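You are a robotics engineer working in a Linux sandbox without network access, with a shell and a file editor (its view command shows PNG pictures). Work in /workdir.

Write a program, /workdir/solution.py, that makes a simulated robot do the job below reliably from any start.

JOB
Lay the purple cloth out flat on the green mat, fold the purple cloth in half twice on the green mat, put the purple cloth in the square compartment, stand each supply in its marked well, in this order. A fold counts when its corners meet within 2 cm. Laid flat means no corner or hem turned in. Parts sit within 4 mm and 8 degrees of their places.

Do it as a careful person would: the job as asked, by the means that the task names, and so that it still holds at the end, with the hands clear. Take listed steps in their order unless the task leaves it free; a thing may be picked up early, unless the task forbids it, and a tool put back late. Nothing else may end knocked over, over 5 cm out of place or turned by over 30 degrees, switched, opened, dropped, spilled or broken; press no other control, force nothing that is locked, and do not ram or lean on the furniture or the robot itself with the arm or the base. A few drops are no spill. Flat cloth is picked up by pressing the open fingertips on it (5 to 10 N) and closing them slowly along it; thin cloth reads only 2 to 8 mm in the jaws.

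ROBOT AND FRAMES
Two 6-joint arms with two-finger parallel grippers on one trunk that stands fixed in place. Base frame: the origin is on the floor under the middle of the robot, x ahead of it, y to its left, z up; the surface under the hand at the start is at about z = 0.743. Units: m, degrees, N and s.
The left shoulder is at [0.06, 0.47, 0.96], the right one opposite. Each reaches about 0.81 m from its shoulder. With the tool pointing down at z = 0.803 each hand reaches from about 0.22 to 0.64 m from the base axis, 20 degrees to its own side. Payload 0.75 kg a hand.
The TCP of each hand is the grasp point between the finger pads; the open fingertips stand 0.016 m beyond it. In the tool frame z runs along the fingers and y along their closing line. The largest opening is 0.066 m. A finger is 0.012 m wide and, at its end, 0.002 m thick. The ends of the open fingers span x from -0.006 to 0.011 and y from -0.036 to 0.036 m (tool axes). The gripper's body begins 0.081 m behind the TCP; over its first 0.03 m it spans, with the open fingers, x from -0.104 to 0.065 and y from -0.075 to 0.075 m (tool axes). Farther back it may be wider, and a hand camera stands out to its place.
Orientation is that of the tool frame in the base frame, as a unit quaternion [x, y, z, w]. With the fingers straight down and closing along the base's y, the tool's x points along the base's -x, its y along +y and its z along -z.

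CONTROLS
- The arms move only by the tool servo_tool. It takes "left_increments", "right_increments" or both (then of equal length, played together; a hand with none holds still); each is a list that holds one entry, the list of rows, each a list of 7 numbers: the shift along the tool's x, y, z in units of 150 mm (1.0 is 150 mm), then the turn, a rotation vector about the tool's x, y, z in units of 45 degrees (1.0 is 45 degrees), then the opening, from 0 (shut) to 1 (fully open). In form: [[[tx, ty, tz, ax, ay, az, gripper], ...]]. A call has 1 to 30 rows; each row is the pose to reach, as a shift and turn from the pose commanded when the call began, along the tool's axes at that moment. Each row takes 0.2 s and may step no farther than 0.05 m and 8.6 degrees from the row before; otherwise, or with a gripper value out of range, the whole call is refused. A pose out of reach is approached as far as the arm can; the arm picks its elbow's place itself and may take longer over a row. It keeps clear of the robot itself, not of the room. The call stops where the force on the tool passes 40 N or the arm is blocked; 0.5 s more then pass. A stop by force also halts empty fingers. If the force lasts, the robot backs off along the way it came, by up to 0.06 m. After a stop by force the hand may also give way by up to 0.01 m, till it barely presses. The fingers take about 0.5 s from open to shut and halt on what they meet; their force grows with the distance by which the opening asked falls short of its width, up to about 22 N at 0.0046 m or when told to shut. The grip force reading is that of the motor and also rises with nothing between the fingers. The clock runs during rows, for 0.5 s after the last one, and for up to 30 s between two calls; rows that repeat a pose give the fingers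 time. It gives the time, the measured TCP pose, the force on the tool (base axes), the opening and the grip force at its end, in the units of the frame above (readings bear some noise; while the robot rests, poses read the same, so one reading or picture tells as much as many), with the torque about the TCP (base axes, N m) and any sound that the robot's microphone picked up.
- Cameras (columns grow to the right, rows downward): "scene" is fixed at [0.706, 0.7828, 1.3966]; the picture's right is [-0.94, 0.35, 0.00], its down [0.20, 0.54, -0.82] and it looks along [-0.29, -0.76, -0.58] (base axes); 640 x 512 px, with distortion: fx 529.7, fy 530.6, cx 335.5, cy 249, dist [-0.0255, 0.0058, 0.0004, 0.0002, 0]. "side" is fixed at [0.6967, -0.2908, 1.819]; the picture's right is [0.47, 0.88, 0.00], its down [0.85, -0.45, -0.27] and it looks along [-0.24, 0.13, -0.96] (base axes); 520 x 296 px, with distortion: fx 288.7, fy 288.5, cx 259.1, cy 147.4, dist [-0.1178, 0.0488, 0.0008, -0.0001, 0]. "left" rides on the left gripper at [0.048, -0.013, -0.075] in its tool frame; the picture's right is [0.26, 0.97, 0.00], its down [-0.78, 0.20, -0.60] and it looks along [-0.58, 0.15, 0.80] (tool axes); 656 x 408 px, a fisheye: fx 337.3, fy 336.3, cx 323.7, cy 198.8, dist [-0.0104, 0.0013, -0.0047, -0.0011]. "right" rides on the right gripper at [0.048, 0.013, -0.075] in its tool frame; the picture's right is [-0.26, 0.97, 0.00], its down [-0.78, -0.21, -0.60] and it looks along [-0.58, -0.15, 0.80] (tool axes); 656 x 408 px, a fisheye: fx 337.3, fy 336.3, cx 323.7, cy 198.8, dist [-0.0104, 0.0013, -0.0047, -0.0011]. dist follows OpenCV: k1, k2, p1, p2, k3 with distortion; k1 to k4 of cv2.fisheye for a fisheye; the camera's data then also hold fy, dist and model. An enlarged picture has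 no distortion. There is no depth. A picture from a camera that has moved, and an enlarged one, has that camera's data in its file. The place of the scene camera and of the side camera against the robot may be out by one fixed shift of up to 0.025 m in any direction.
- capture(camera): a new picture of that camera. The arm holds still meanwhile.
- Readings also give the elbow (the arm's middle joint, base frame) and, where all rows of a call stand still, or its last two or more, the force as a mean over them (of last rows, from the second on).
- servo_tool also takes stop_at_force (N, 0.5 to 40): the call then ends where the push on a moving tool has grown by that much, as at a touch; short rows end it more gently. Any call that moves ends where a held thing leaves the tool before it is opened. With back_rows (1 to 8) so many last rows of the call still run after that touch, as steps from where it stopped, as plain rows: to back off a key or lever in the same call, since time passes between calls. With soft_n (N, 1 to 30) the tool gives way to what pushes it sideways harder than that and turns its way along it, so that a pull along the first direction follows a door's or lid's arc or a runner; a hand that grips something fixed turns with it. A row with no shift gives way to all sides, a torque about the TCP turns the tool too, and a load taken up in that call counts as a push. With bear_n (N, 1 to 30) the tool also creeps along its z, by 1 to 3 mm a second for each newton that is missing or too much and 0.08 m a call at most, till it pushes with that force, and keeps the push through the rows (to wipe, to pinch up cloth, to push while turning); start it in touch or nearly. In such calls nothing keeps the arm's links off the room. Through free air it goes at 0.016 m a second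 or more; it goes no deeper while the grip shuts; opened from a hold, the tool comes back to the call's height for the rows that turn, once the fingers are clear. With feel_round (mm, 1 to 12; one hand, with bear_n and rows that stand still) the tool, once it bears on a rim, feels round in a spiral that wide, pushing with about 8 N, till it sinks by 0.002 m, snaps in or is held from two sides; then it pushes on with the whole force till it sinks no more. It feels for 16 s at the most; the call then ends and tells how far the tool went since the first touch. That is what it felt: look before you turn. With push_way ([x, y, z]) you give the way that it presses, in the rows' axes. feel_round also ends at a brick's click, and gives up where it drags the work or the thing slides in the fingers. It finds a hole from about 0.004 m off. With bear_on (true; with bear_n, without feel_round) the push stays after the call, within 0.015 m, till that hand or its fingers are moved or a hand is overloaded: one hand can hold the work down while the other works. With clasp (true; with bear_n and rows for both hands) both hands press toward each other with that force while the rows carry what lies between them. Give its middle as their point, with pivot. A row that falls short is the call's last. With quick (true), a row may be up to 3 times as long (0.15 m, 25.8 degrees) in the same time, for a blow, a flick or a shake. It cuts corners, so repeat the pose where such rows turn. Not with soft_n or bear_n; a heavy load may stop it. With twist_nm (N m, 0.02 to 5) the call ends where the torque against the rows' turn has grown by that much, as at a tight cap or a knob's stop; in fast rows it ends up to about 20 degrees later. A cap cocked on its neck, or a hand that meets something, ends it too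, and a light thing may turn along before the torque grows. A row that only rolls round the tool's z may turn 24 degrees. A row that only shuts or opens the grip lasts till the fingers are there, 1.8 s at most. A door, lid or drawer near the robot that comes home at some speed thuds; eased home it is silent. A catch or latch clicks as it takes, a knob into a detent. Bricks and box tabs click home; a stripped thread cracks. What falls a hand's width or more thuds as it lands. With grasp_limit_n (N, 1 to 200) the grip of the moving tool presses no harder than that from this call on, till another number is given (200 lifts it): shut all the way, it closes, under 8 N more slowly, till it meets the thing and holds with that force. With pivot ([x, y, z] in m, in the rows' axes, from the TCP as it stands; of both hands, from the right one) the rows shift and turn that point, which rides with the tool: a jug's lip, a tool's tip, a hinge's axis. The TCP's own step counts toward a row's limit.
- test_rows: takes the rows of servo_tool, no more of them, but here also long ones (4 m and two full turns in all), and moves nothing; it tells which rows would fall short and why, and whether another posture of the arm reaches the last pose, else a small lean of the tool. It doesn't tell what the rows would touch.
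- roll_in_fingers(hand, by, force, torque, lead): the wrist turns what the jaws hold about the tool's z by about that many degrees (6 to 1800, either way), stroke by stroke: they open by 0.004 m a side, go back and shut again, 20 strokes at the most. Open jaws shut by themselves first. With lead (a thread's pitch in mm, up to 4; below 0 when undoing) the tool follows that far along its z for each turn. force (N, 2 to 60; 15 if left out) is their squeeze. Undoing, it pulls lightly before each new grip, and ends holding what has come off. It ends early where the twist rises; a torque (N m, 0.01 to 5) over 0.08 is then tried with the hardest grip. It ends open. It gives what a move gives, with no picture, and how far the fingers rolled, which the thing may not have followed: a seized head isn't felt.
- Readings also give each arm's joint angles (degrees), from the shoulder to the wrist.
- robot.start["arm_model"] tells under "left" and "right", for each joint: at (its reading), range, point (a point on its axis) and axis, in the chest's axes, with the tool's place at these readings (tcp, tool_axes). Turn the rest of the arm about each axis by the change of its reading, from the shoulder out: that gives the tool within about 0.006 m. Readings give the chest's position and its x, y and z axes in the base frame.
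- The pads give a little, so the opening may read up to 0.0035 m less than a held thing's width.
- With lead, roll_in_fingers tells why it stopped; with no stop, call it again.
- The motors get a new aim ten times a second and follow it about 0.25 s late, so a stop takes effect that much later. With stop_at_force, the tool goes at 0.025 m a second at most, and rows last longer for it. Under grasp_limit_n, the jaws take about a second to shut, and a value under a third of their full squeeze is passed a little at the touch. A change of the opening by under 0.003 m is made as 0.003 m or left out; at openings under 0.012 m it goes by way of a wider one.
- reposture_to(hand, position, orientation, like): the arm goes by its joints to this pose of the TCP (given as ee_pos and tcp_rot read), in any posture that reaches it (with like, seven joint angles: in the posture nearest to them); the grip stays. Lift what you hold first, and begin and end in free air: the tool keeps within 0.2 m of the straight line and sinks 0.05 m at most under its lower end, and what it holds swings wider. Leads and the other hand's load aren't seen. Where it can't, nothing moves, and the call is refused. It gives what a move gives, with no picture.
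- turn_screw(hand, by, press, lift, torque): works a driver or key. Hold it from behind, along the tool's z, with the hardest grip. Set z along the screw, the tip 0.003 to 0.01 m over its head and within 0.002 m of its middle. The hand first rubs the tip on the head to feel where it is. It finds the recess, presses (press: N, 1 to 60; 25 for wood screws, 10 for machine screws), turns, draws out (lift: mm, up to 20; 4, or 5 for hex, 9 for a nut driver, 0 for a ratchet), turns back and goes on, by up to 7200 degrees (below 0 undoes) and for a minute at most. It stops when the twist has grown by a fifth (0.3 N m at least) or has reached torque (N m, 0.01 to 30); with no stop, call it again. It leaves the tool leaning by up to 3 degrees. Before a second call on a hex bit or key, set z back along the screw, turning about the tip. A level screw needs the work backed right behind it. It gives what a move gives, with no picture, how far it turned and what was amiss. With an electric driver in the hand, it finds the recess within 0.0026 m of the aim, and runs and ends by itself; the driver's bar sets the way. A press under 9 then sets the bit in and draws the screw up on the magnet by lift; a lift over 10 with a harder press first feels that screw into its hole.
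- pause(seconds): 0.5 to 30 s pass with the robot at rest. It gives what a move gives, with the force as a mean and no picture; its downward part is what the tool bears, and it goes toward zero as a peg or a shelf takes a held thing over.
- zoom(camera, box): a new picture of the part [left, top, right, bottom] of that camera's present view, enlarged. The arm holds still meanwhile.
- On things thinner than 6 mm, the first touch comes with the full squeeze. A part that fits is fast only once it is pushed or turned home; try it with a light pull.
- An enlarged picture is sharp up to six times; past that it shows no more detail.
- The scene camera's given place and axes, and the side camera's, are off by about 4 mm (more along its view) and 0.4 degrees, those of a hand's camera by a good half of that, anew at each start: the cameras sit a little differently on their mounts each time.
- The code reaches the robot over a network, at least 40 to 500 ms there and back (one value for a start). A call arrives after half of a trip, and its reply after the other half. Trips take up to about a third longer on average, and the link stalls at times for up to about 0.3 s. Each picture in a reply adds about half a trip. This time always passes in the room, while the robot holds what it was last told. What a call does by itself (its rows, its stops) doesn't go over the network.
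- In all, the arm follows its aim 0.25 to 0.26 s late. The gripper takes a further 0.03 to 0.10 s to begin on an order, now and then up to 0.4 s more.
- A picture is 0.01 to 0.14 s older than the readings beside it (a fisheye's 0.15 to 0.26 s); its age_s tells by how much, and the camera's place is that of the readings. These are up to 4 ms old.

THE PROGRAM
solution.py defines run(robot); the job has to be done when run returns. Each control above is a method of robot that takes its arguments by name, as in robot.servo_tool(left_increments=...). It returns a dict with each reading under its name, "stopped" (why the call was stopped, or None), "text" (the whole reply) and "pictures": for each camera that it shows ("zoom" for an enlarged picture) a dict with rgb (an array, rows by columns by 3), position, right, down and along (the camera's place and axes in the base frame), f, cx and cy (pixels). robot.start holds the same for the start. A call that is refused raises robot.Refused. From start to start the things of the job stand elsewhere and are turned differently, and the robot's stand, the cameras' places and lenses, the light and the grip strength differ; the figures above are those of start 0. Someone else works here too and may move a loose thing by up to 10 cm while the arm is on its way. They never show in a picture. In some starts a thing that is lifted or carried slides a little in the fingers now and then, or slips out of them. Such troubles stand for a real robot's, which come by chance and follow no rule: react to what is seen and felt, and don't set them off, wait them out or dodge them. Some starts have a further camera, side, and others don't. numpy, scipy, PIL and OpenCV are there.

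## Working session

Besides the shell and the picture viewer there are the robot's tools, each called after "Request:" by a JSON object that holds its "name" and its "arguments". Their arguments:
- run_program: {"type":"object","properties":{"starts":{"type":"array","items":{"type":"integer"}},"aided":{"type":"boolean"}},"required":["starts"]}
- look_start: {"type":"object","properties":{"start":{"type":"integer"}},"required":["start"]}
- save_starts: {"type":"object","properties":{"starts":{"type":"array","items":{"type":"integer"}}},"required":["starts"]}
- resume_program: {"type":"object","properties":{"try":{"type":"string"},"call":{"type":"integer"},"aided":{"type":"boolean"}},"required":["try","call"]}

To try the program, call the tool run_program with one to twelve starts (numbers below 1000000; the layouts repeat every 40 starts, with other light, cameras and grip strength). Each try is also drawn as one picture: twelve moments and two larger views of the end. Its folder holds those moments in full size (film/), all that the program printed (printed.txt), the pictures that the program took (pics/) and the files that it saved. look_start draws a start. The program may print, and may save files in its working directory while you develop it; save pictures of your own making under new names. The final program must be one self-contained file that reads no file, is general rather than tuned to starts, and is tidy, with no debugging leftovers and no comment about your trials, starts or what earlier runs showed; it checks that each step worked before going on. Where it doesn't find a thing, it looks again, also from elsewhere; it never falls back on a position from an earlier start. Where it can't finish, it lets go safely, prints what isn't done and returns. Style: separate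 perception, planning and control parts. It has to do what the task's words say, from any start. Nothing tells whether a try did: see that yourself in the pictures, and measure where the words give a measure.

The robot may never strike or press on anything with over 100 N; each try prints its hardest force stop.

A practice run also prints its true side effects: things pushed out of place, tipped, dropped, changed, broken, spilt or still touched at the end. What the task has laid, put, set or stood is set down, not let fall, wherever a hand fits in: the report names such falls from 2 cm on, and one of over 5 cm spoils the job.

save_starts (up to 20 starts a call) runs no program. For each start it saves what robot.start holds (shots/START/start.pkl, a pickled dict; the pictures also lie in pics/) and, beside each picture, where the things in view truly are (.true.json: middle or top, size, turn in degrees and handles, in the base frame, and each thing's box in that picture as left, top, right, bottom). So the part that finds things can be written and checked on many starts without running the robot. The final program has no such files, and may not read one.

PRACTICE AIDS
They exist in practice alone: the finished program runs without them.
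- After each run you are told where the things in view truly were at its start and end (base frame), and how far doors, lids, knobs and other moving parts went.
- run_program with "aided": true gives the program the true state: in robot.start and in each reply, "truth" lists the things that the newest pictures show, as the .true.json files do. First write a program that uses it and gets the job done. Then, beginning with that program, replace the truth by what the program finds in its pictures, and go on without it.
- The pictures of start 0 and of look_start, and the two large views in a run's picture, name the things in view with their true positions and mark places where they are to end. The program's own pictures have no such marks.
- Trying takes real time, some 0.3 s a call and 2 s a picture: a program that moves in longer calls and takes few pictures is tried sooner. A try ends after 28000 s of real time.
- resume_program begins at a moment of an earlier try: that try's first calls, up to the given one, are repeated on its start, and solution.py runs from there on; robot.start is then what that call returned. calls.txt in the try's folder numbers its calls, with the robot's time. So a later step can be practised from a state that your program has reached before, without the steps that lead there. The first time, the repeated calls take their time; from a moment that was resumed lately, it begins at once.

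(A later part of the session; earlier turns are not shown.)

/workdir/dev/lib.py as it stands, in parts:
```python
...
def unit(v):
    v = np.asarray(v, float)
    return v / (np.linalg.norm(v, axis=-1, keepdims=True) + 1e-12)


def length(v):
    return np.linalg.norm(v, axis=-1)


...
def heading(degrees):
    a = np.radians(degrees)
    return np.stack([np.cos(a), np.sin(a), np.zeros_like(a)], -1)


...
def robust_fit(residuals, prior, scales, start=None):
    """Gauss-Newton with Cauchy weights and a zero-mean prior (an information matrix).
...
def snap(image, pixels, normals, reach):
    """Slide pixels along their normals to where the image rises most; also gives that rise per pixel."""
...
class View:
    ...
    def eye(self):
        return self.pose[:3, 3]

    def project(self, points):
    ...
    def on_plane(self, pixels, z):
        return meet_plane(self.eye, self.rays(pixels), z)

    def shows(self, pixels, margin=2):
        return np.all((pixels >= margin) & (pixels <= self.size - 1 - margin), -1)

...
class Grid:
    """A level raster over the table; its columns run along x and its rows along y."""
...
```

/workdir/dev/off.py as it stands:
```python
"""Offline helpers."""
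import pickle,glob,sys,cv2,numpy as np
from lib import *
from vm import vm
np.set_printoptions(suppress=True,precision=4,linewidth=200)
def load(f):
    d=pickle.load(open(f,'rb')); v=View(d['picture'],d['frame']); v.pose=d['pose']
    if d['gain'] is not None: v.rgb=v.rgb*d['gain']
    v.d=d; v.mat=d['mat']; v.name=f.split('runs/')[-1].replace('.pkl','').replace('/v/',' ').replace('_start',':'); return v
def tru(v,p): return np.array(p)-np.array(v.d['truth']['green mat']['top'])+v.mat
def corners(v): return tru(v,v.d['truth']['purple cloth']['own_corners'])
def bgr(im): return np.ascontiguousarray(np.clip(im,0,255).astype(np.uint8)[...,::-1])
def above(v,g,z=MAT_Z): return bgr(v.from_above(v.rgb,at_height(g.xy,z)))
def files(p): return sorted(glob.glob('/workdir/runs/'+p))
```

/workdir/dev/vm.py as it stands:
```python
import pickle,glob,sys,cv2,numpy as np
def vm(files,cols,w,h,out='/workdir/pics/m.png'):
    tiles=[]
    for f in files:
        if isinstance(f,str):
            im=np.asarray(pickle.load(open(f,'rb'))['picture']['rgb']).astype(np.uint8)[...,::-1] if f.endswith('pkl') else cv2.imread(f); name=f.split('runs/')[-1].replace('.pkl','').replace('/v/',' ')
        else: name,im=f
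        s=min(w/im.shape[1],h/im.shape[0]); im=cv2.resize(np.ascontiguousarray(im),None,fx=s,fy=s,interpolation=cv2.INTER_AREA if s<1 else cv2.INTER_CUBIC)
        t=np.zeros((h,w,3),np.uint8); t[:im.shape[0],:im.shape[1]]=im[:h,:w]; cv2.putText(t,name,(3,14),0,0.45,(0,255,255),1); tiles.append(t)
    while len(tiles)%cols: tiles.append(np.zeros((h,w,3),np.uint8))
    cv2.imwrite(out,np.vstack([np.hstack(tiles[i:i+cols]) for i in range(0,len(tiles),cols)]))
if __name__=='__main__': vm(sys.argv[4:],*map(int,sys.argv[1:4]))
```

Request:
{"name": "run_program", "arguments": {"starts": [0,1,4,5,6,9,12,7], "aided": true}}

```text
start 0: the program ran to its end; ended at 374 s after 232 calls; force stops 0; side effects: none; picture: runs/027_start0/film.png
truly, at the start (base frame, m): purple cloth middle [0.605, 0.352, 0.762], its own corners [[0.504, 0.399, 0.741], [0.586, 0.323, 0.741], [0.605, 0.249, 0.741], [0.646, 0.43, 0.741]], 18% lying open; green mat top [0.525, -0.04, 0.743], turned -90.0 degrees; square compartment top [0.552, -0.395, 0.745], turned -90.0 degrees; small foam ball middle [0.478, 0.426, 0.762], turned 7.0 degrees; small glue pot middle [0.48, 0.291, 0.761], turned -96.0 degrees; blue pin tube middle [0.483, 0.227, 0.764], turned -100.0 degrees; red ribbon roll middle [0.353, 0.324, 0.755], turned 89.0 degrees; gold thread bobbin middle [0.35, 0.438, 0.76], turned -61.0 degrees; wooden kit case middle [0.51, -0.395, 0.752], turned -90.0 degrees
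truly, at the end (base frame, m): purple cloth middle [0.605, 0.352, 0.762], its own corners [[0.504, 0.399, 0.741], [0.586, 0.323, 0.741], [0.605, 0.249, 0.741], [0.646, 0.43, 0.741]], 18% lying open; green mat top [0.525, -0.04, 0.743], turned -90.0 degrees; square compartment top [0.551, -0.396, 0.745], turned -90.0 degrees; small foam ball middle [0.4, -0.314, 0.77], turned -15.0 degrees; small glue pot middle [0.428, -0.081, 0.764], turned -83.0 degrees; blue pin tube middle [0.397, -0.439, 0.772], turned -113.0 degrees; red ribbon roll middle [0.397, -0.4, 0.763], turned 65.0 degrees; gold thread bobbin middle [0.397, -0.358, 0.768], turned -80.0 degrees; wooden kit case middle [0.509, -0.396, 0.752], turned -90.0 degrees

start 1: the program ran to its end; ended at 346 s after 230 calls; force stops 0; side effects: none; picture: runs/027_start1/film.png
truly, at the start (base frame, m): purple cloth middle [0.511, 0.307, 0.759], its own corners [[0.429, 0.35, 0.741], [0.479, 0.272, 0.741], [0.472, 0.205, 0.741], [0.633, 0.333, 0.743]], 22% lying open; green mat top [0.425, -0.04, 0.743], turned -90.0 degrees; square compartment top [0.452, -0.395, 0.745], turned -90.0 degrees; small foam ball middle [0.295, 0.341, 0.762], turned 97.0 degrees; small glue pot middle [0.466, 0.413, 0.761], turned -123.0 degrees; blue pin tube middle [0.356, 0.336, 0.764], turned 62.0 degrees; red ribbon roll middle [0.268, 0.268, 0.755], turned 174.0 degrees; gold thread bobbin middle [0.28, 0.205, 0.76], turned 173.0 degrees
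truly, at the end (base frame, m): purple cloth middle [0.511, 0.307, 0.759], its own corners [[0.429, 0.35, 0.741], [0.479, 0.272, 0.741], [0.472, 0.205, 0.741], [0.633, 0.333, 0.743]], 22% lying open; green mat top [0.425, -0.04, 0.743], turned -90.0 degrees; square compartment top [0.454, -0.395, 0.745], turned -89.0 degrees; small foam ball middle [0.301, -0.319, 0.77], turned 75.0 degrees; small glue pot middle [0.302, -0.48, 0.769], turned -144.0 degrees; blue pin tube middle [0.314, -0.453, 0.774], turned 48.0 degrees; red ribbon roll middle [0.301, -0.403, 0.771], turned -175.0 degrees; gold thread bobbin middle [0.299, -0.359, 0.768], turned 146.0 degrees; wooden kit case middle [0.412, -0.395, 0.752], turned -89.0 degrees

start 4: the program ran to its end; ended at 351 s after 218 calls; force stops 0; side effects: none; picture: runs/027_start4/film.png
truly, at the start (base frame, m): purple cloth middle [0.533, 0.323, 0.762], its own corners [[0.449, 0.377, 0.741], [0.502, 0.286, 0.741], [0.503, 0.214, 0.741], [0.653, 0.369, 0.743]], 21% lying open; green mat top [0.475, -0.04, 0.743], turned -90.0 degrees; square compartment top [0.502, -0.395, 0.745], turned -90.0 degrees; small foam ball middle [0.43, 0.313, 0.762], turned -84.0 degrees; small glue pot middle [0.328, 0.225, 0.761], turned -143.0 degrees; blue pin tube middle [0.412, 0.246, 0.764], turned 143.0 degrees; red ribbon roll middle [0.308, 0.42, 0.755], turned -12.0 degrees; gold thread bobbin middle [0.37, 0.315, 0.76], turned 8.0 degrees
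truly, at the end (base frame, m): purple cloth middle [0.533, 0.323, 0.762], its own corners [[0.449, 0.377, 0.741], [0.502, 0.286, 0.741], [0.503, 0.214, 0.741], [0.653, 0.369, 0.743]], 21% lying open; green mat top [0.475, -0.04, 0.743], turned -90.0 degrees; square compartment top [0.502, -0.395, 0.745], turned -90.0 degrees; small foam ball middle [0.35, -0.314, 0.77], turned -103.0 degrees; small glue pot middle [0.349, -0.476, 0.769], turned -162.0 degrees; blue pin tube middle [0.349, -0.438, 0.772], turned 172.0 degrees; red ribbon roll middle [0.348, -0.398, 0.763], turned -33.0 degrees; gold thread bobbin middle [0.347, -0.365, 0.776], turned -36.0 degrees; wooden kit case middle [0.46, -0.395, 0.752], turned -90.0 degrees

start 5: the program ran to its end; ended at 363 s after 223 calls; force stops 0; side effects: none; picture: runs/027_start5/film.png
truly, at the start (base frame, m): purple cloth middle [0.469, 0.286, 0.763], its own corners [[0.389, 0.356, 0.741], [0.44, 0.255, 0.741], [0.431, 0.181, 0.741], [0.537, 0.352, 0.741]], 20% lying open; green mat top [0.375, -0.04, 0.743], turned -90.0 degrees; square compartment top [0.402, -0.395, 0.745], turned -90.0 degrees; small foam ball middle [0.405, 0.425, 0.762], turned 96.0 degrees; small glue pot middle [0.32, 0.236, 0.761], turned -145.0 degrees; blue pin tube middle [0.337, 0.332, 0.764], turned 37.0 degrees; red ribbon roll middle [0.239, 0.245, 0.755], turned -146.0 degrees; gold thread bobbin middle [0.234, 0.366, 0.76], turned 34.0 degrees
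truly, at the end (base frame, m): purple cloth middle [0.469, 0.286, 0.763], its own corners [[0.389, 0.356, 0.741], [0.44, 0.255, 0.741], [0.431, 0.181, 0.741], [0.537, 0.352, 0.741]], 20% lying open; green mat top [0.375, -0.04, 0.743], turned -90.0 degrees; square compartment top [0.404, -0.398, 0.745], turned -90.0 degrees; small foam ball middle [0.251, -0.32, 0.769], turned 67.0 degrees; small glue pot middle [0.25, -0.48, 0.769], turned -165.0 degrees; blue pin tube middle [0.25, -0.441, 0.772], turned 27.0 degrees; red ribbon roll middle [0.248, -0.403, 0.771], turned -170.0 degrees; gold thread bobbin middle [0.248, -0.368, 0.776], turned 18.0 degrees; wooden kit case middle [0.362, -0.398, 0.752], turned -90.0 degrees

start 6: the program ran to its end; ended at 298 s after 223 calls; force stops 0; side effects: none; picture: runs/027_start6/film.png
truly, at the start (base frame, m): purple cloth middle [0.525, 0.302, 0.763], its own corners [[0.456, 0.383, 0.741], [0.485, 0.268, 0.741], [0.479, 0.192, 0.741], [0.649, 0.363, 0.742]], 26% lying open; green mat top [0.425, -0.04, 0.743], turned -90.0 degrees; square compartment top [0.452, -0.395, 0.745], turned -90.0 degrees; small foam ball middle [0.334, 0.355, 0.762], turned 18.0 degrees; small glue pot middle [0.307, 0.288, 0.761], turned 159.0 degrees; blue pin tube middle [0.347, 0.22, 0.764], turned -168.0 degrees; red ribbon roll middle [0.42, 0.46, 0.755], turned 156.0 degrees; gold thread bobbin middle [0.366, 0.291, 0.76], turned -18.0 degrees; wooden kit case middle [0.41, -0.395, 0.752], turned -90.0 degrees
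truly, at the end (base frame, m): purple cloth middle [0.525, 0.302, 0.763], its own corners [[0.456, 0.383, 0.741], [0.485, 0.268, 0.741], [0.479, 0.192, 0.741], [0.649, 0.363, 0.742]], 26% lying open; green mat top [0.425, -0.04, 0.743], turned -90.0 degrees; square compartment top [0.453, -0.394, 0.745], turned -90.0 degrees; small foam ball middle [0.302, -0.312, 0.77], turned -2.0 degrees; small glue pot middle [0.298, -0.475, 0.769], turned 89.0 degrees; blue pin tube middle [0.298, -0.437, 0.772], turned -156.0 degrees; red ribbon roll middle [0.299, -0.398, 0.763], turned 135.0 degrees; gold thread bobbin middle [0.299, -0.357, 0.768], turned -37.0 degrees; wooden kit case middle [0.411, -0.394, 0.752], turned -90.0 degrees

start 9: the program ran to its end; ended at 309 s after 219 calls; force stops 0; side effects: none; picture: runs/027_start9/film.png
truly, at the start (base frame, m): purple cloth middle [0.543, 0.315, 0.764], its own corners [[0.48, 0.409, 0.741], [0.48, 0.29, 0.741], [0.474, 0.235, 0.743], [0.617, 0.385, 0.747]], 20% lying open; green mat top [0.425, -0.04, 0.743], turned -90.0 degrees; square compartment top [0.452, -0.395, 0.745], turned -90.0 degrees; small foam ball middle [0.387, 0.381, 0.762], turned -85.0 degrees; small glue pot middle [0.262, 0.223, 0.761], turned 122.0 degrees; blue pin tube middle [0.279, 0.403, 0.764], turned -134.0 degrees; red ribbon roll middle [0.391, 0.236, 0.755], turned 4.0 degrees; gold thread bobbin middle [0.299, 0.287, 0.76], turned -27.0 degrees
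truly, at the end (base frame, m): purple cloth middle [0.543, 0.315, 0.764], its own corners [[0.48, 0.409, 0.741], [0.48, 0.29, 0.741], [0.474, 0.235, 0.743], [0.617, 0.385, 0.747]], 20% lying open; green mat top [0.425, -0.04, 0.743], turned -90.0 degrees; square compartment top [0.452, -0.395, 0.745], turned -90.0 degrees; small foam ball middle [0.301, -0.313, 0.77], turned -104.0 degrees; small glue pot middle [0.297, -0.477, 0.769], turned 153.0 degrees; blue pin tube middle [0.298, -0.438, 0.772], turned -155.0 degrees; red ribbon roll middle [0.298, -0.398, 0.763], turned -15.0 degrees; gold thread bobbin middle [0.297, -0.358, 0.768], turned -50.0 degrees; wooden kit case middle [0.41, -0.395, 0.752], turned -90.0 degrees

start 12: the program ran to its end; ended at 317 s after 226 calls; force stops 0; side effects: none; picture: runs/027_start12/film.png
truly, at the start (base frame, m): purple cloth middle [0.514, 0.326, 0.765], its own corners [[0.457, 0.427, 0.741], [0.458, 0.29, 0.742], [0.453, 0.227, 0.741], [0.627, 0.386, 0.741]], 21% lying open; green mat top [0.425, -0.04, 0.743], turned -90.0 degrees; square compartment top [0.452, -0.395, 0.745], turned -90.0 degrees; small foam ball middle [0.309, 0.241, 0.762], turned -130.0 degrees; small glue pot middle [0.33, 0.482, 0.761], turned -60.0 degrees; blue pin tube middle [0.34, 0.319, 0.764], turned 73.0 degrees; red ribbon roll middle [0.296, 0.399, 0.755], turned -73.0 degrees; gold thread bobbin middle [0.468, 0.398, 0.76], turned 10.0 degrees
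truly, at the end (base frame, m): purple cloth middle [0.393, -0.246, 0.76], its own corners [[0.286, -0.325, 0.759], [0.28, -0.143, 0.747], [0.433, -0.18, 0.747], [0.315, -0.201, 0.746]], 34% lying open; green mat top [0.425, -0.04, 0.743], turned -90.0 degrees; square compartment top [0.454, -0.396, 0.745], turned -90.0 degrees; small foam ball middle [0.291, -0.312, 0.78], turned -148.0 degrees; small glue pot middle [0.299, -0.478, 0.769], turned -81.0 degrees; blue pin tube middle [0.299, -0.439, 0.772], turned 54.0 degrees; red ribbon roll middle [0.299, -0.4, 0.763], turned -98.0 degrees; gold thread bobbin middle [0.294, -0.368, 0.781], turned -21.0 degrees; wooden kit case middle [0.412, -0.396, 0.752], turned -90.0 degrees

start 7: the program ran to its end; ended at 308 s after 226 calls; force stops 1, the hardest at 40 N; side effects: none; picture: runs/027_start7/film.png
truly, at the start (base frame, m): purple cloth middle [0.509, 0.316, 0.761], its own corners [[0.459, 0.428, 0.752], [0.447, 0.271, 0.741], [0.455, 0.208, 0.741], [0.58, 0.387, 0.741]], 24% lying open; green mat top [0.425, -0.04, 0.743], turned -90.0 degrees; square compartment top [0.452, -0.395, 0.745], turned -90.0 degrees; small foam ball middle [0.267, 0.352, 0.762], turned 103.0 degrees; small glue pot middle [0.358, 0.309, 0.761], turned -131.0 degrees; blue pin tube middle [0.463, 0.388, 0.764], turned 133.0 degrees; red ribbon roll middle [0.384, 0.431, 0.755], turned -39.0 degrees; gold thread bobbin middle [0.351, 0.228, 0.76], turned -143.0 degrees
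truly, at the end (base frame, m): purple cloth middle [0.429, 0.057, 0.757], its own corners [[0.346, -0.034, 0.748], [0.34, 0.171, 0.744], [0.427, 0.088, 0.744], [0.401, 0.153, 0.752]], 31% lying open; green mat top [0.425, -0.04, 0.743], turned -90.0 degrees; square compartment top [0.452, -0.395, 0.745], turned -90.0 degrees; small foam ball middle [0.301, -0.313, 0.77], turned 84.0 degrees; small glue pot middle [0.309, -0.012, 0.764], turned -142.0 degrees; blue pin tube middle [0.344, -0.097, 0.753], turned -50.0 degrees; red ribbon roll middle [0.296, -0.4, 0.772], turned -78.0 degrees; gold thread bobbin middle [0.297, -0.358, 0.768], turned -160.0 degrees; wooden kit case middle [0.41, -0.395, 0.752], turned -90.0 degrees
```

```bash
cd /workdir/dev; cut -c1-190 ../runs/027_start0/log.txt | head -50; grep -h -B1 -A2 REPLY ../runs/027_start7/log.txt | cut -c1-250 | head -30; python3 vm.py 4 480 300 $(ls ../runs/027_start9/v/*.pkl | tail -n +14 | head -16)
```

```text
[#19 20s r47] seat left [-0.0016 -0.5915  4.2493] droop [ 0.01 -1.02  0.16 -0.   -0.16 -0.15]
[#19 20s r48] seat right [ 3.343  -0.3808 -2.3466] droop [-0.08 -0.64  0.11 -0.34 -0.12 -0.  ]
[#20 25s r54] CHECKPOINT cal
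[#34 46s r93] at small glue pot {'l': [-0.5, -0.4, 0.7]}
[#35 48s r95] grip 0.031 [-0.13  0.26 -0.05] 10.4
[#37 49s r99] RES lifted small glue pot left gap 0.031 in hand [1, -1, 3] tilt 1
[#38 52s r104] REPLY servo_tool ['left hand out of reach, approached as far as the arm can: row 8 (row 8: joint 2 at its end (1 is at the shoulder); short by 0.027 m and 1.0 degrees)']
[#39 52s r105] RES carried small glue pot left gap 0.031 in hand [0, 0, 4] tilt 1
[#40 56s r111] REPLY servo_tool ['left hand out of reach, approached as far as the arm can: row 13 (row 13: joint 2 at its end (1 is at the shoulder); short by 0.005 m and 4.0 degrees)']
[#40 56s r111] down [-4.   7.5  3. ] {'l': [-1.7, 1.7, 2.4]}
[#42 59s r115] REPLY servo_tool ['left hand out of reach, approached as far as the arm can: row 3 (row 3: joint 2 at its end (1 is at the shoulder); short by 0.007 m and 4.0 degrees)']
[#43 59s r117] RES set [-1, 1, 21] 0
[#50 73s r133] at small glue pot {'r': [-0.3, -0.1, 0.9]}
[#51 76s r136] grip 0.0 [-1.03 -1.56  0.67] 0.1
[#53 77s r139] RES lifted small glue pot right gap 0.0 in hand [35, -36, 58] tilt 0
[#60 86s r153] RES carried small glue pot right gap 0.0 in hand [-396, -28, 29] tilt 0
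[#60 86s r153] hover {'r': [-0.5, -0.2, 5.8]} [-1.  -0.1 -0.7]
[#61 88s r155] RES down True {'r': [2.5, 0.6, -7.4]} [ 1.3 -0.4  2.1]
[#62 88s r156] RES down small glue pot right gap 0.0 in hand [-395, -25, 17] tilt 0
[#65 91s r160] RES well [29, 314, 0] 0
[#72 103s r175] at blue pin tube {'l': [-1.4, 0.3, -3.6]}
[#73 106s r177] grip 0.0191 [ 1.46 -0.89 -0.83] 10.4
[#75 107s r181] RES lifted blue pin tube left gap 0.0191 in hand [-1, 0, 2] tilt 1
[#76 109s r184] REPLY servo_tool ['left hand out of reach, approached as far as the arm can: row 7 (row 7: the arm is stretched; short by 0.025 m and 2.0 degrees)']
[#77 109s r186] RES carried blue pin tube left gap 0.0191 in hand [-1, 0, 5] tilt 2
[#78 113s r191] REPLY servo_tool ['left hand out of reach, approached as far as the arm can: row 15 (row 15: joint 2 at its end (1 is at the shoulder); short by 0.004 m and 3.0 degrees)']
[#78 113s r191] down [-5.5  8.   0.5] {'l': [0.3, -2.1, 16.7]}
[#80 117s r196] REPLY servo_tool ['left hand out of reach, approached as far as the arm can: row 1 (row 1: joint 2 at its end (1 is at the shoulder); short by 0.017 m and 2.0 degrees)']
[#81 117s r198] RES set [1, -3, 24] 0
[#89 132s r214] at blue pin tube {'r': [-0.9, 0.8, 1.1]}
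[#90 134s r216] grip 0.0194 [-0.8  -0.7   1.18] 10.9
[#92 135s r220] RES lifted blue pin tube right gap 0.0193 in hand [1, -1, 7] tilt 3
[#99 144s r235] RES carried blue pin tube right gap 0.0193 in hand [0, 1, 8] tilt 3
[#99 144s r235] hover {'r': [-0.2, 0.4, 5.3]} [ 0.7 -0.1 -1.7]
[#100 147s r238] REPLY servo_tool ["stopped in row 4 (right hand): the force on the tool changed by as much as was asked; the commanded pose now lies on the row's line, as far along as the t
[#100 147s r238] RES down False {'r': [3.0, 1.2, 1.7]} [-0.4  0.1  7.6]
[#101 147s r239] RES down blue pin tube right gap 0.0194 in hand [1, 1, 8] tilt 2
[#102 162s r261] REPLY servo_tool ['the right tool went since the first touch: [-0.0051, 0.0011, -0.0209]', 'stopped in row 3 (right hand): it sank and bears again, or is held from two sides
[#102 162s r261] RES felt {'r': [-1.7, 2.1, -19.2]}
[#103 162s r263] RES felt blue pin tube right gap 0.0191 in hand [1, 0, 2] tilt 5
[#106 165s r268] RES well [-1, -43, 8] 0
[#113 176s r280] at red ribbon roll {'l': [-0.7, 0.1, 0.3]}
[#114 179s r283] grip 0.0368 [-1.3   0.69  0.66] 11.0
[#116 180s r286] RES lifted red ribbon roll left gap 0.0368 in hand [-1, -1, -4] tilt 0
[#117 183s r290] REPLY servo_tool ['left hand out of reach, approached as far as the arm can: row 9 (row 9: joint 2 at its end (1 is at the shoulder); short by 0.019 m and 1.0 degrees)']
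[#118 183s r292] RES carried red ribbon roll left gap 0.0366 in hand [-1, 0, -2] tilt 1
[#119 186s r296] REPLY servo_tool ['left hand out of reach, approached as far as the arm can: row 12 (row 12: joint 2 at its end (1 is at the shoulder); short by 0.005 m and 4.0 degrees)']
[#119 186s r296] down [-5.4  7.8  2.1] {'l': [-0.3, 1.6, 4.7]}
[#121 189s r299] REPLY servo_tool ['left hand out of reach, approached as far as the arm can: row 1 (row 1: joint 2 at its end (1 is at the shoulder); short by 0.015 m and 2.0 degrees)']
[#122 189s r301] RES set [1, 0, 15] 0
[#76 101s r196] RES lifted blue pin tube left gap 0.0203 in hand [-1, -1, 5] tilt 0
[#77 105s r219] REPLY servo_tool ['left hand out of reach, approached as far as the arm can: row 11 (row 11: joint 2 at its end (1 is at the shoulder); short by 0.005 m and 0.0 degrees)']
[#78 105s r221] RES carried blue pin tube left gap 0.0203 in hand [0, -1, 6] tilt 1
[#79 108s r236] REPLY servo_tool ['stopped in row 12 (left hand): the force on the tool passed its limit at 40 N (the readings are from after the stop); the commanded pose is now the measured one']
[#79 108s r236] down [-5.6  9.2  0.5] {'l': [6.6, 2.3, 11.3]}
[#82 111s r249] RES set [-28, -24, 10] 90
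--
[#114 155s r307] RES lifted red ribbon roll left gap 0.0369 in hand [2, 0, -5] tilt 1
[#115 158s r311] REPLY servo_tool ['left hand out of reach, approached as far as the arm can: row 11 (row 11: joint 2 at its end (1 is at the shoulder); short by 0.006 m and 0.0 degrees)']
[#116 158s r312] RES carried red ribbon roll left gap 0.0369 in hand [-4, 0, -13] tilt 2
[#117 162s r322] down [ 5.6 -8.3  7.2] {'l': [-1.3, -5.2, 17.5]}
--
[#138 191s r395] hover {'r': [-1.1, -0.1, 4.2]} [-1.  -0.5 -1.1]
[#139 192s r398] REPLY servo_tool ["stopped in row 4 (right hand): the force on the tool changed by as much as was asked; the commanded pose now lies on the row's line, as far along as the tool got"]
[#139 192s r398] RES down False {'r': [3.4, 1.1, -5.9]} [ 0.4 -0.5  2.7]
[#140 192s r400] RES down red ribbon roll right gap 0.0374 in hand [-4, 1, -8] tilt 9
--
[#177 243s r490] hover {'r': [0.4, -0.8, 5.9]} [-1.9 -1.3  0.7]
[#178 244s r492] REPLY servo_tool ["stopped in row 4 (right hand): the force on the tool changed by as much as was asked; the commanded pose now lies on the row's line, as far along as the tool got"]
[#178 244s r492] RES down False {'r': [-1.5, -1.6, -4.5]} [-1.2  0.  -1.8]
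[#179 244s r494] RES down gold thread bobbin right gap 0.0242 in hand [-1, 1, -3] tilt 1
```

View /workdir/pics/m.png

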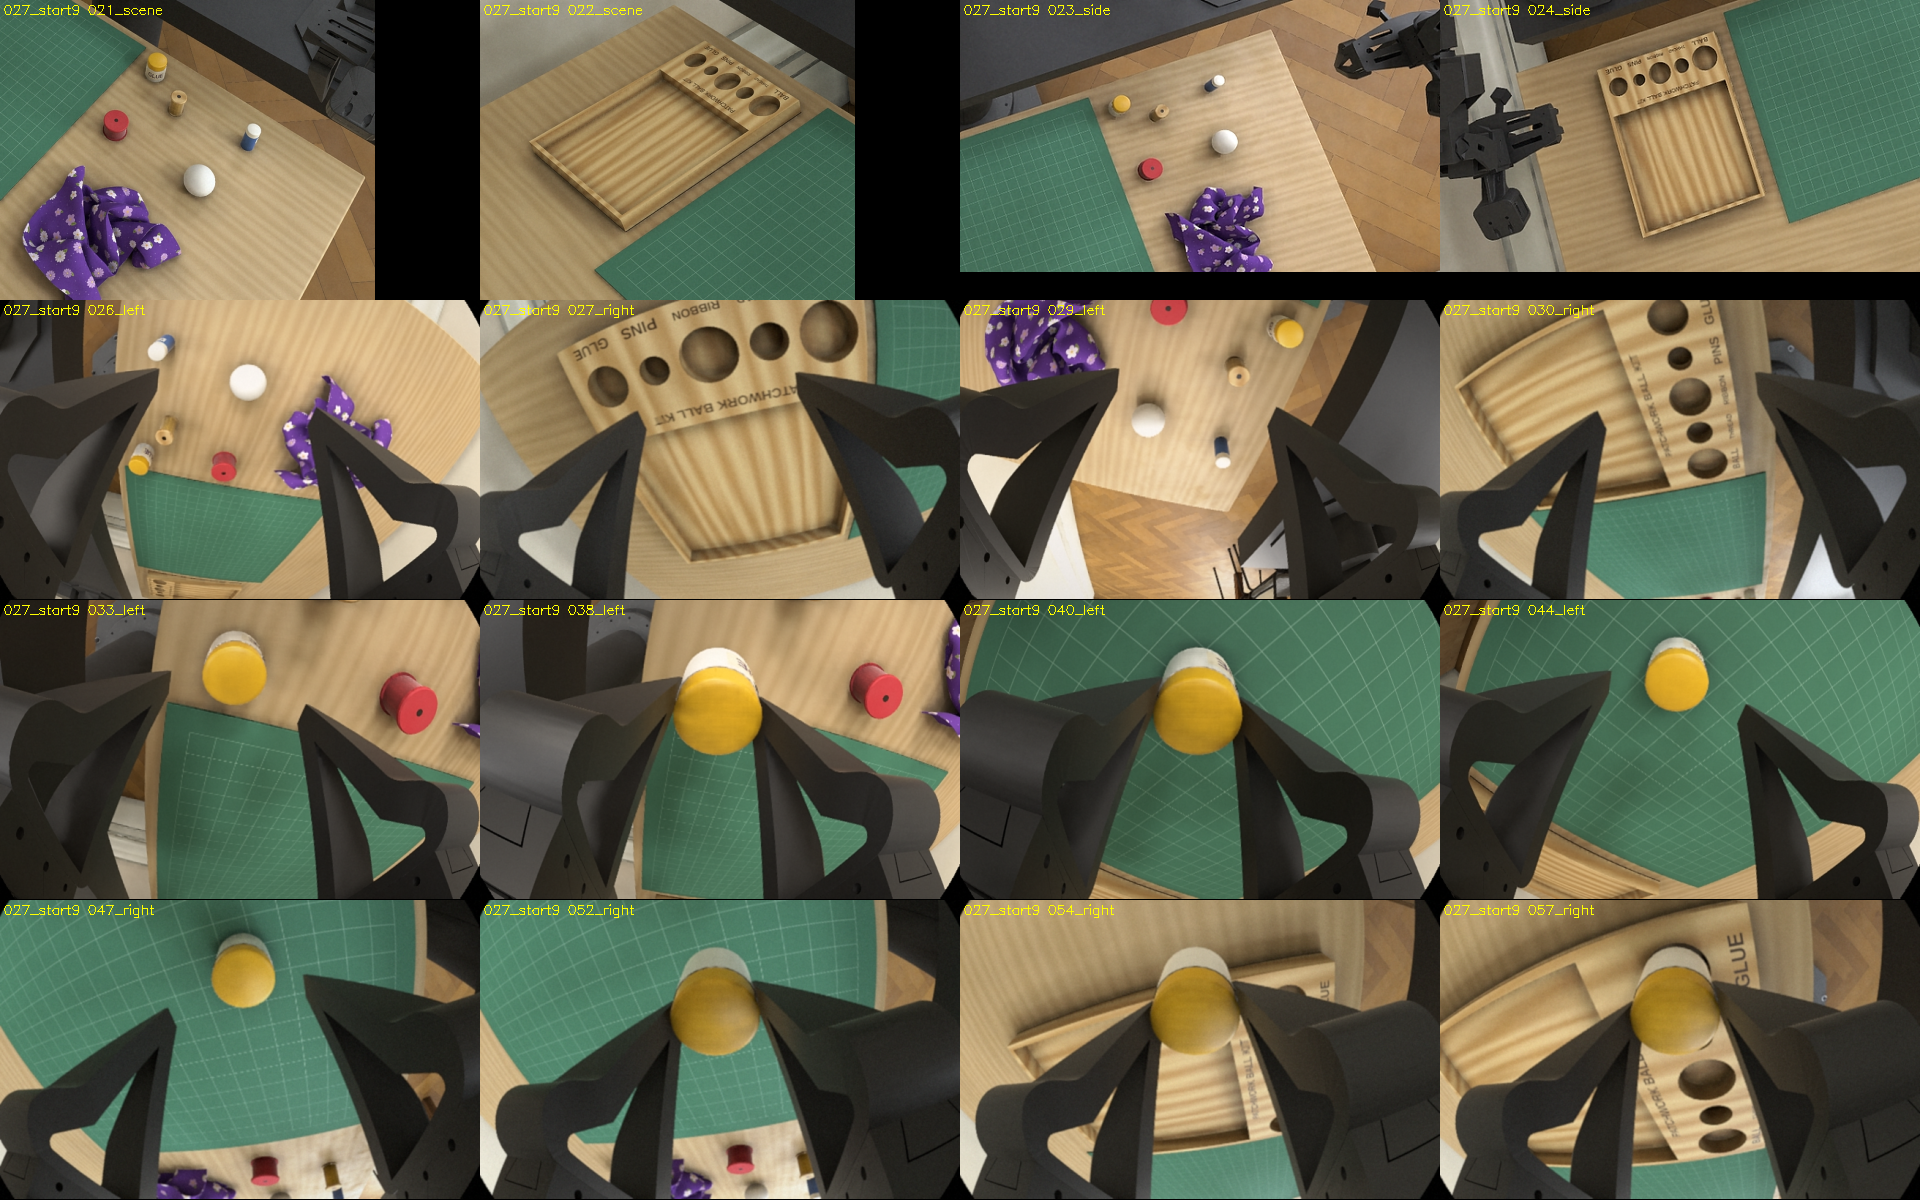

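```bash
cd /workdir/dev; cat > /tmp/t.py <<'P'
import sys; sys.path.insert(0,'/workdir/dev')
from off import *
tiles=[]
W=[(-0.082,.017),(-0.043,.011),(-0.004,.020),(0.037,.0135),(0.081,.023)]
for s in (0,1,4,5,6,7,9,12):
    fs=[f for f in files(f'027_start{s}/v/*right.pkl')][5:7]
    for f in fs:
        v=load(f); row=v.mat+[-0.126,-0.355,0.021]; out=[]
        for y,r in W:
            c=row+[0,y,0]; R=r
            for it in range(3):
                d=heading(np.arange(0,360,6.)); px=v.project(c+R*d); n=unit(v.project(c+(R+.001)*d)-px)
                q,rise=snap(np.log(v.rgb.sum(-1)+10),px,n,5 if it==0 else 3); ok=v.shows(q,4)&(rise>0.03)
                if ok.sum()<15: break
                p=v.on_plane(q[ok],0.764)
                x=robust_fit(lambda t:(length(p[:,:2]-c[:2]-t[:2])-R-t[2])/0.0003,np.eye(3)/0.01**2,(3,1))[0]; c=c+[x[0],x[1],0]; R+=x[2]
            out.append('%5.1f %5.1f %4.1f'%(*((c-row)[:2]*1000),R*2000))
        print(v.name,' | '.join(out))
        if s in (0,5,9): g=Grid(row+[0.02,0,0],np.array([0.08,0.125]),0.0005); tiles.append((v.name,above(v,g,0.764)))
vm(tiles,6,321,501)
P
python3 /tmp/t.py; cp ../pics/m.png ../pics/m2.png
cat > /tmp/t2.py <<'P'
import sys; sys.path.insert(0,'/workdir/dev')
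from off import *
fs=files('027_start9/v/*.pkl')[21:]
vm([(load(f).name,bgr(load(f).rgb[:260,190:470])) for f in fs[:45]],9,210,195)
P
python3 /tmp/t2.py
```

```text
027:0 027_right  -0.1 -83.0 33.7 |  -0.1 -43.9 21.6 |  -0.1  -4.7 39.6 |  -0.1  36.6 26.5 |  -0.2  80.7 45.5
027:0 030_right  -0.3 -82.3 33.4 |  -0.1 -43.3 21.1 |  -0.1  -4.2 39.2 |   0.0  37.0 25.9 |   0.1  80.9 45.1
027:1 027_right  -0.7 -82.6 33.5 |  -0.7 -43.6 21.5 |  -0.7  -4.6 39.4 |  -0.6  36.5 26.3 |  -0.6  80.5 45.4
027:1 030_right  -0.5 -82.0 33.2 |  -0.4 -43.1 21.1 |  -0.5  -4.2 39.1 |  -0.3  37.0 25.9 |  -0.3  80.7 45.0
027:4 027_right   0.7 -83.3 33.7 |   0.8 -44.1 21.5 |   0.7  -4.9 39.6 |   0.8  36.5 26.4 |   0.8  80.6 45.5
027:4 030_right   0.7 -82.1 33.4 |   0.8 -43.0 21.1 |   0.9  -3.9 39.2 |   1.0  37.4 25.9 |   1.0  81.3 45.2
027:5 027_right  -1.3 -82.0 33.2 |  -1.2 -43.1 21.1 |  -1.3  -4.2 39.2 |  -1.2  36.8 26.0 |  -1.3  80.7 45.0
027:5 030_right  -1.6 -82.0 32.9 |  -1.6 -43.2 20.7 |  -1.5  -4.4 38.6 |  -1.5  36.7 25.4 |  -1.4  80.2 44.5
027:6 027_right   0.5 -82.9 33.4 |   0.6 -43.9 21.2 |   0.5  -4.7 39.3 |   0.5  36.6 26.0 |   0.5  80.6 45.2
027:6 030_right   0.2 -82.2 33.0 |   0.2 -43.1 20.6 |   0.2  -4.1 38.8 |   0.3  37.2 25.3 |   0.3  80.9 44.6
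027:7 027_right  -0.1 -83.0 33.6 |   0.0 -43.8 21.4 |  -0.0  -4.6 39.5 |   0.0  36.8 26.3 |  -0.0  81.1 45.5
027:7 030_right  -0.0 -81.8 33.1 |   0.1 -42.8 21.0 |   0.2  -3.7 39.1 |   0.3  37.8 25.7 |   0.3  81.7 45.1
027:9 027_right  -0.4 -82.0 33.4 |  -0.3 -43.0 21.2 |  -0.4  -4.0 39.2 |  -0.4  37.1 26.0 |  -0.6  81.1 45.1
027:9 030_right  -1.1 -82.3 32.8 |  -1.2 -43.5 20.8 |  -1.1  -4.7 38.8 |  -1.0  36.6 25.4 |  -1.1  80.2 44.8
027:12 027_right  -0.7 -82.1 33.6 |  -0.7 -43.0 21.5 |  -0.8  -3.9 39.5 |  -0.8  37.1 26.4 |  -0.9  81.0 45.4
027:12 030_right  -1.2 -82.3 33.4 |  -1.2 -43.3 21.2 |  -1.2  -4.4 39.2 |  -1.1  36.7 26.0 |  -1.1  80.4 45.1
```

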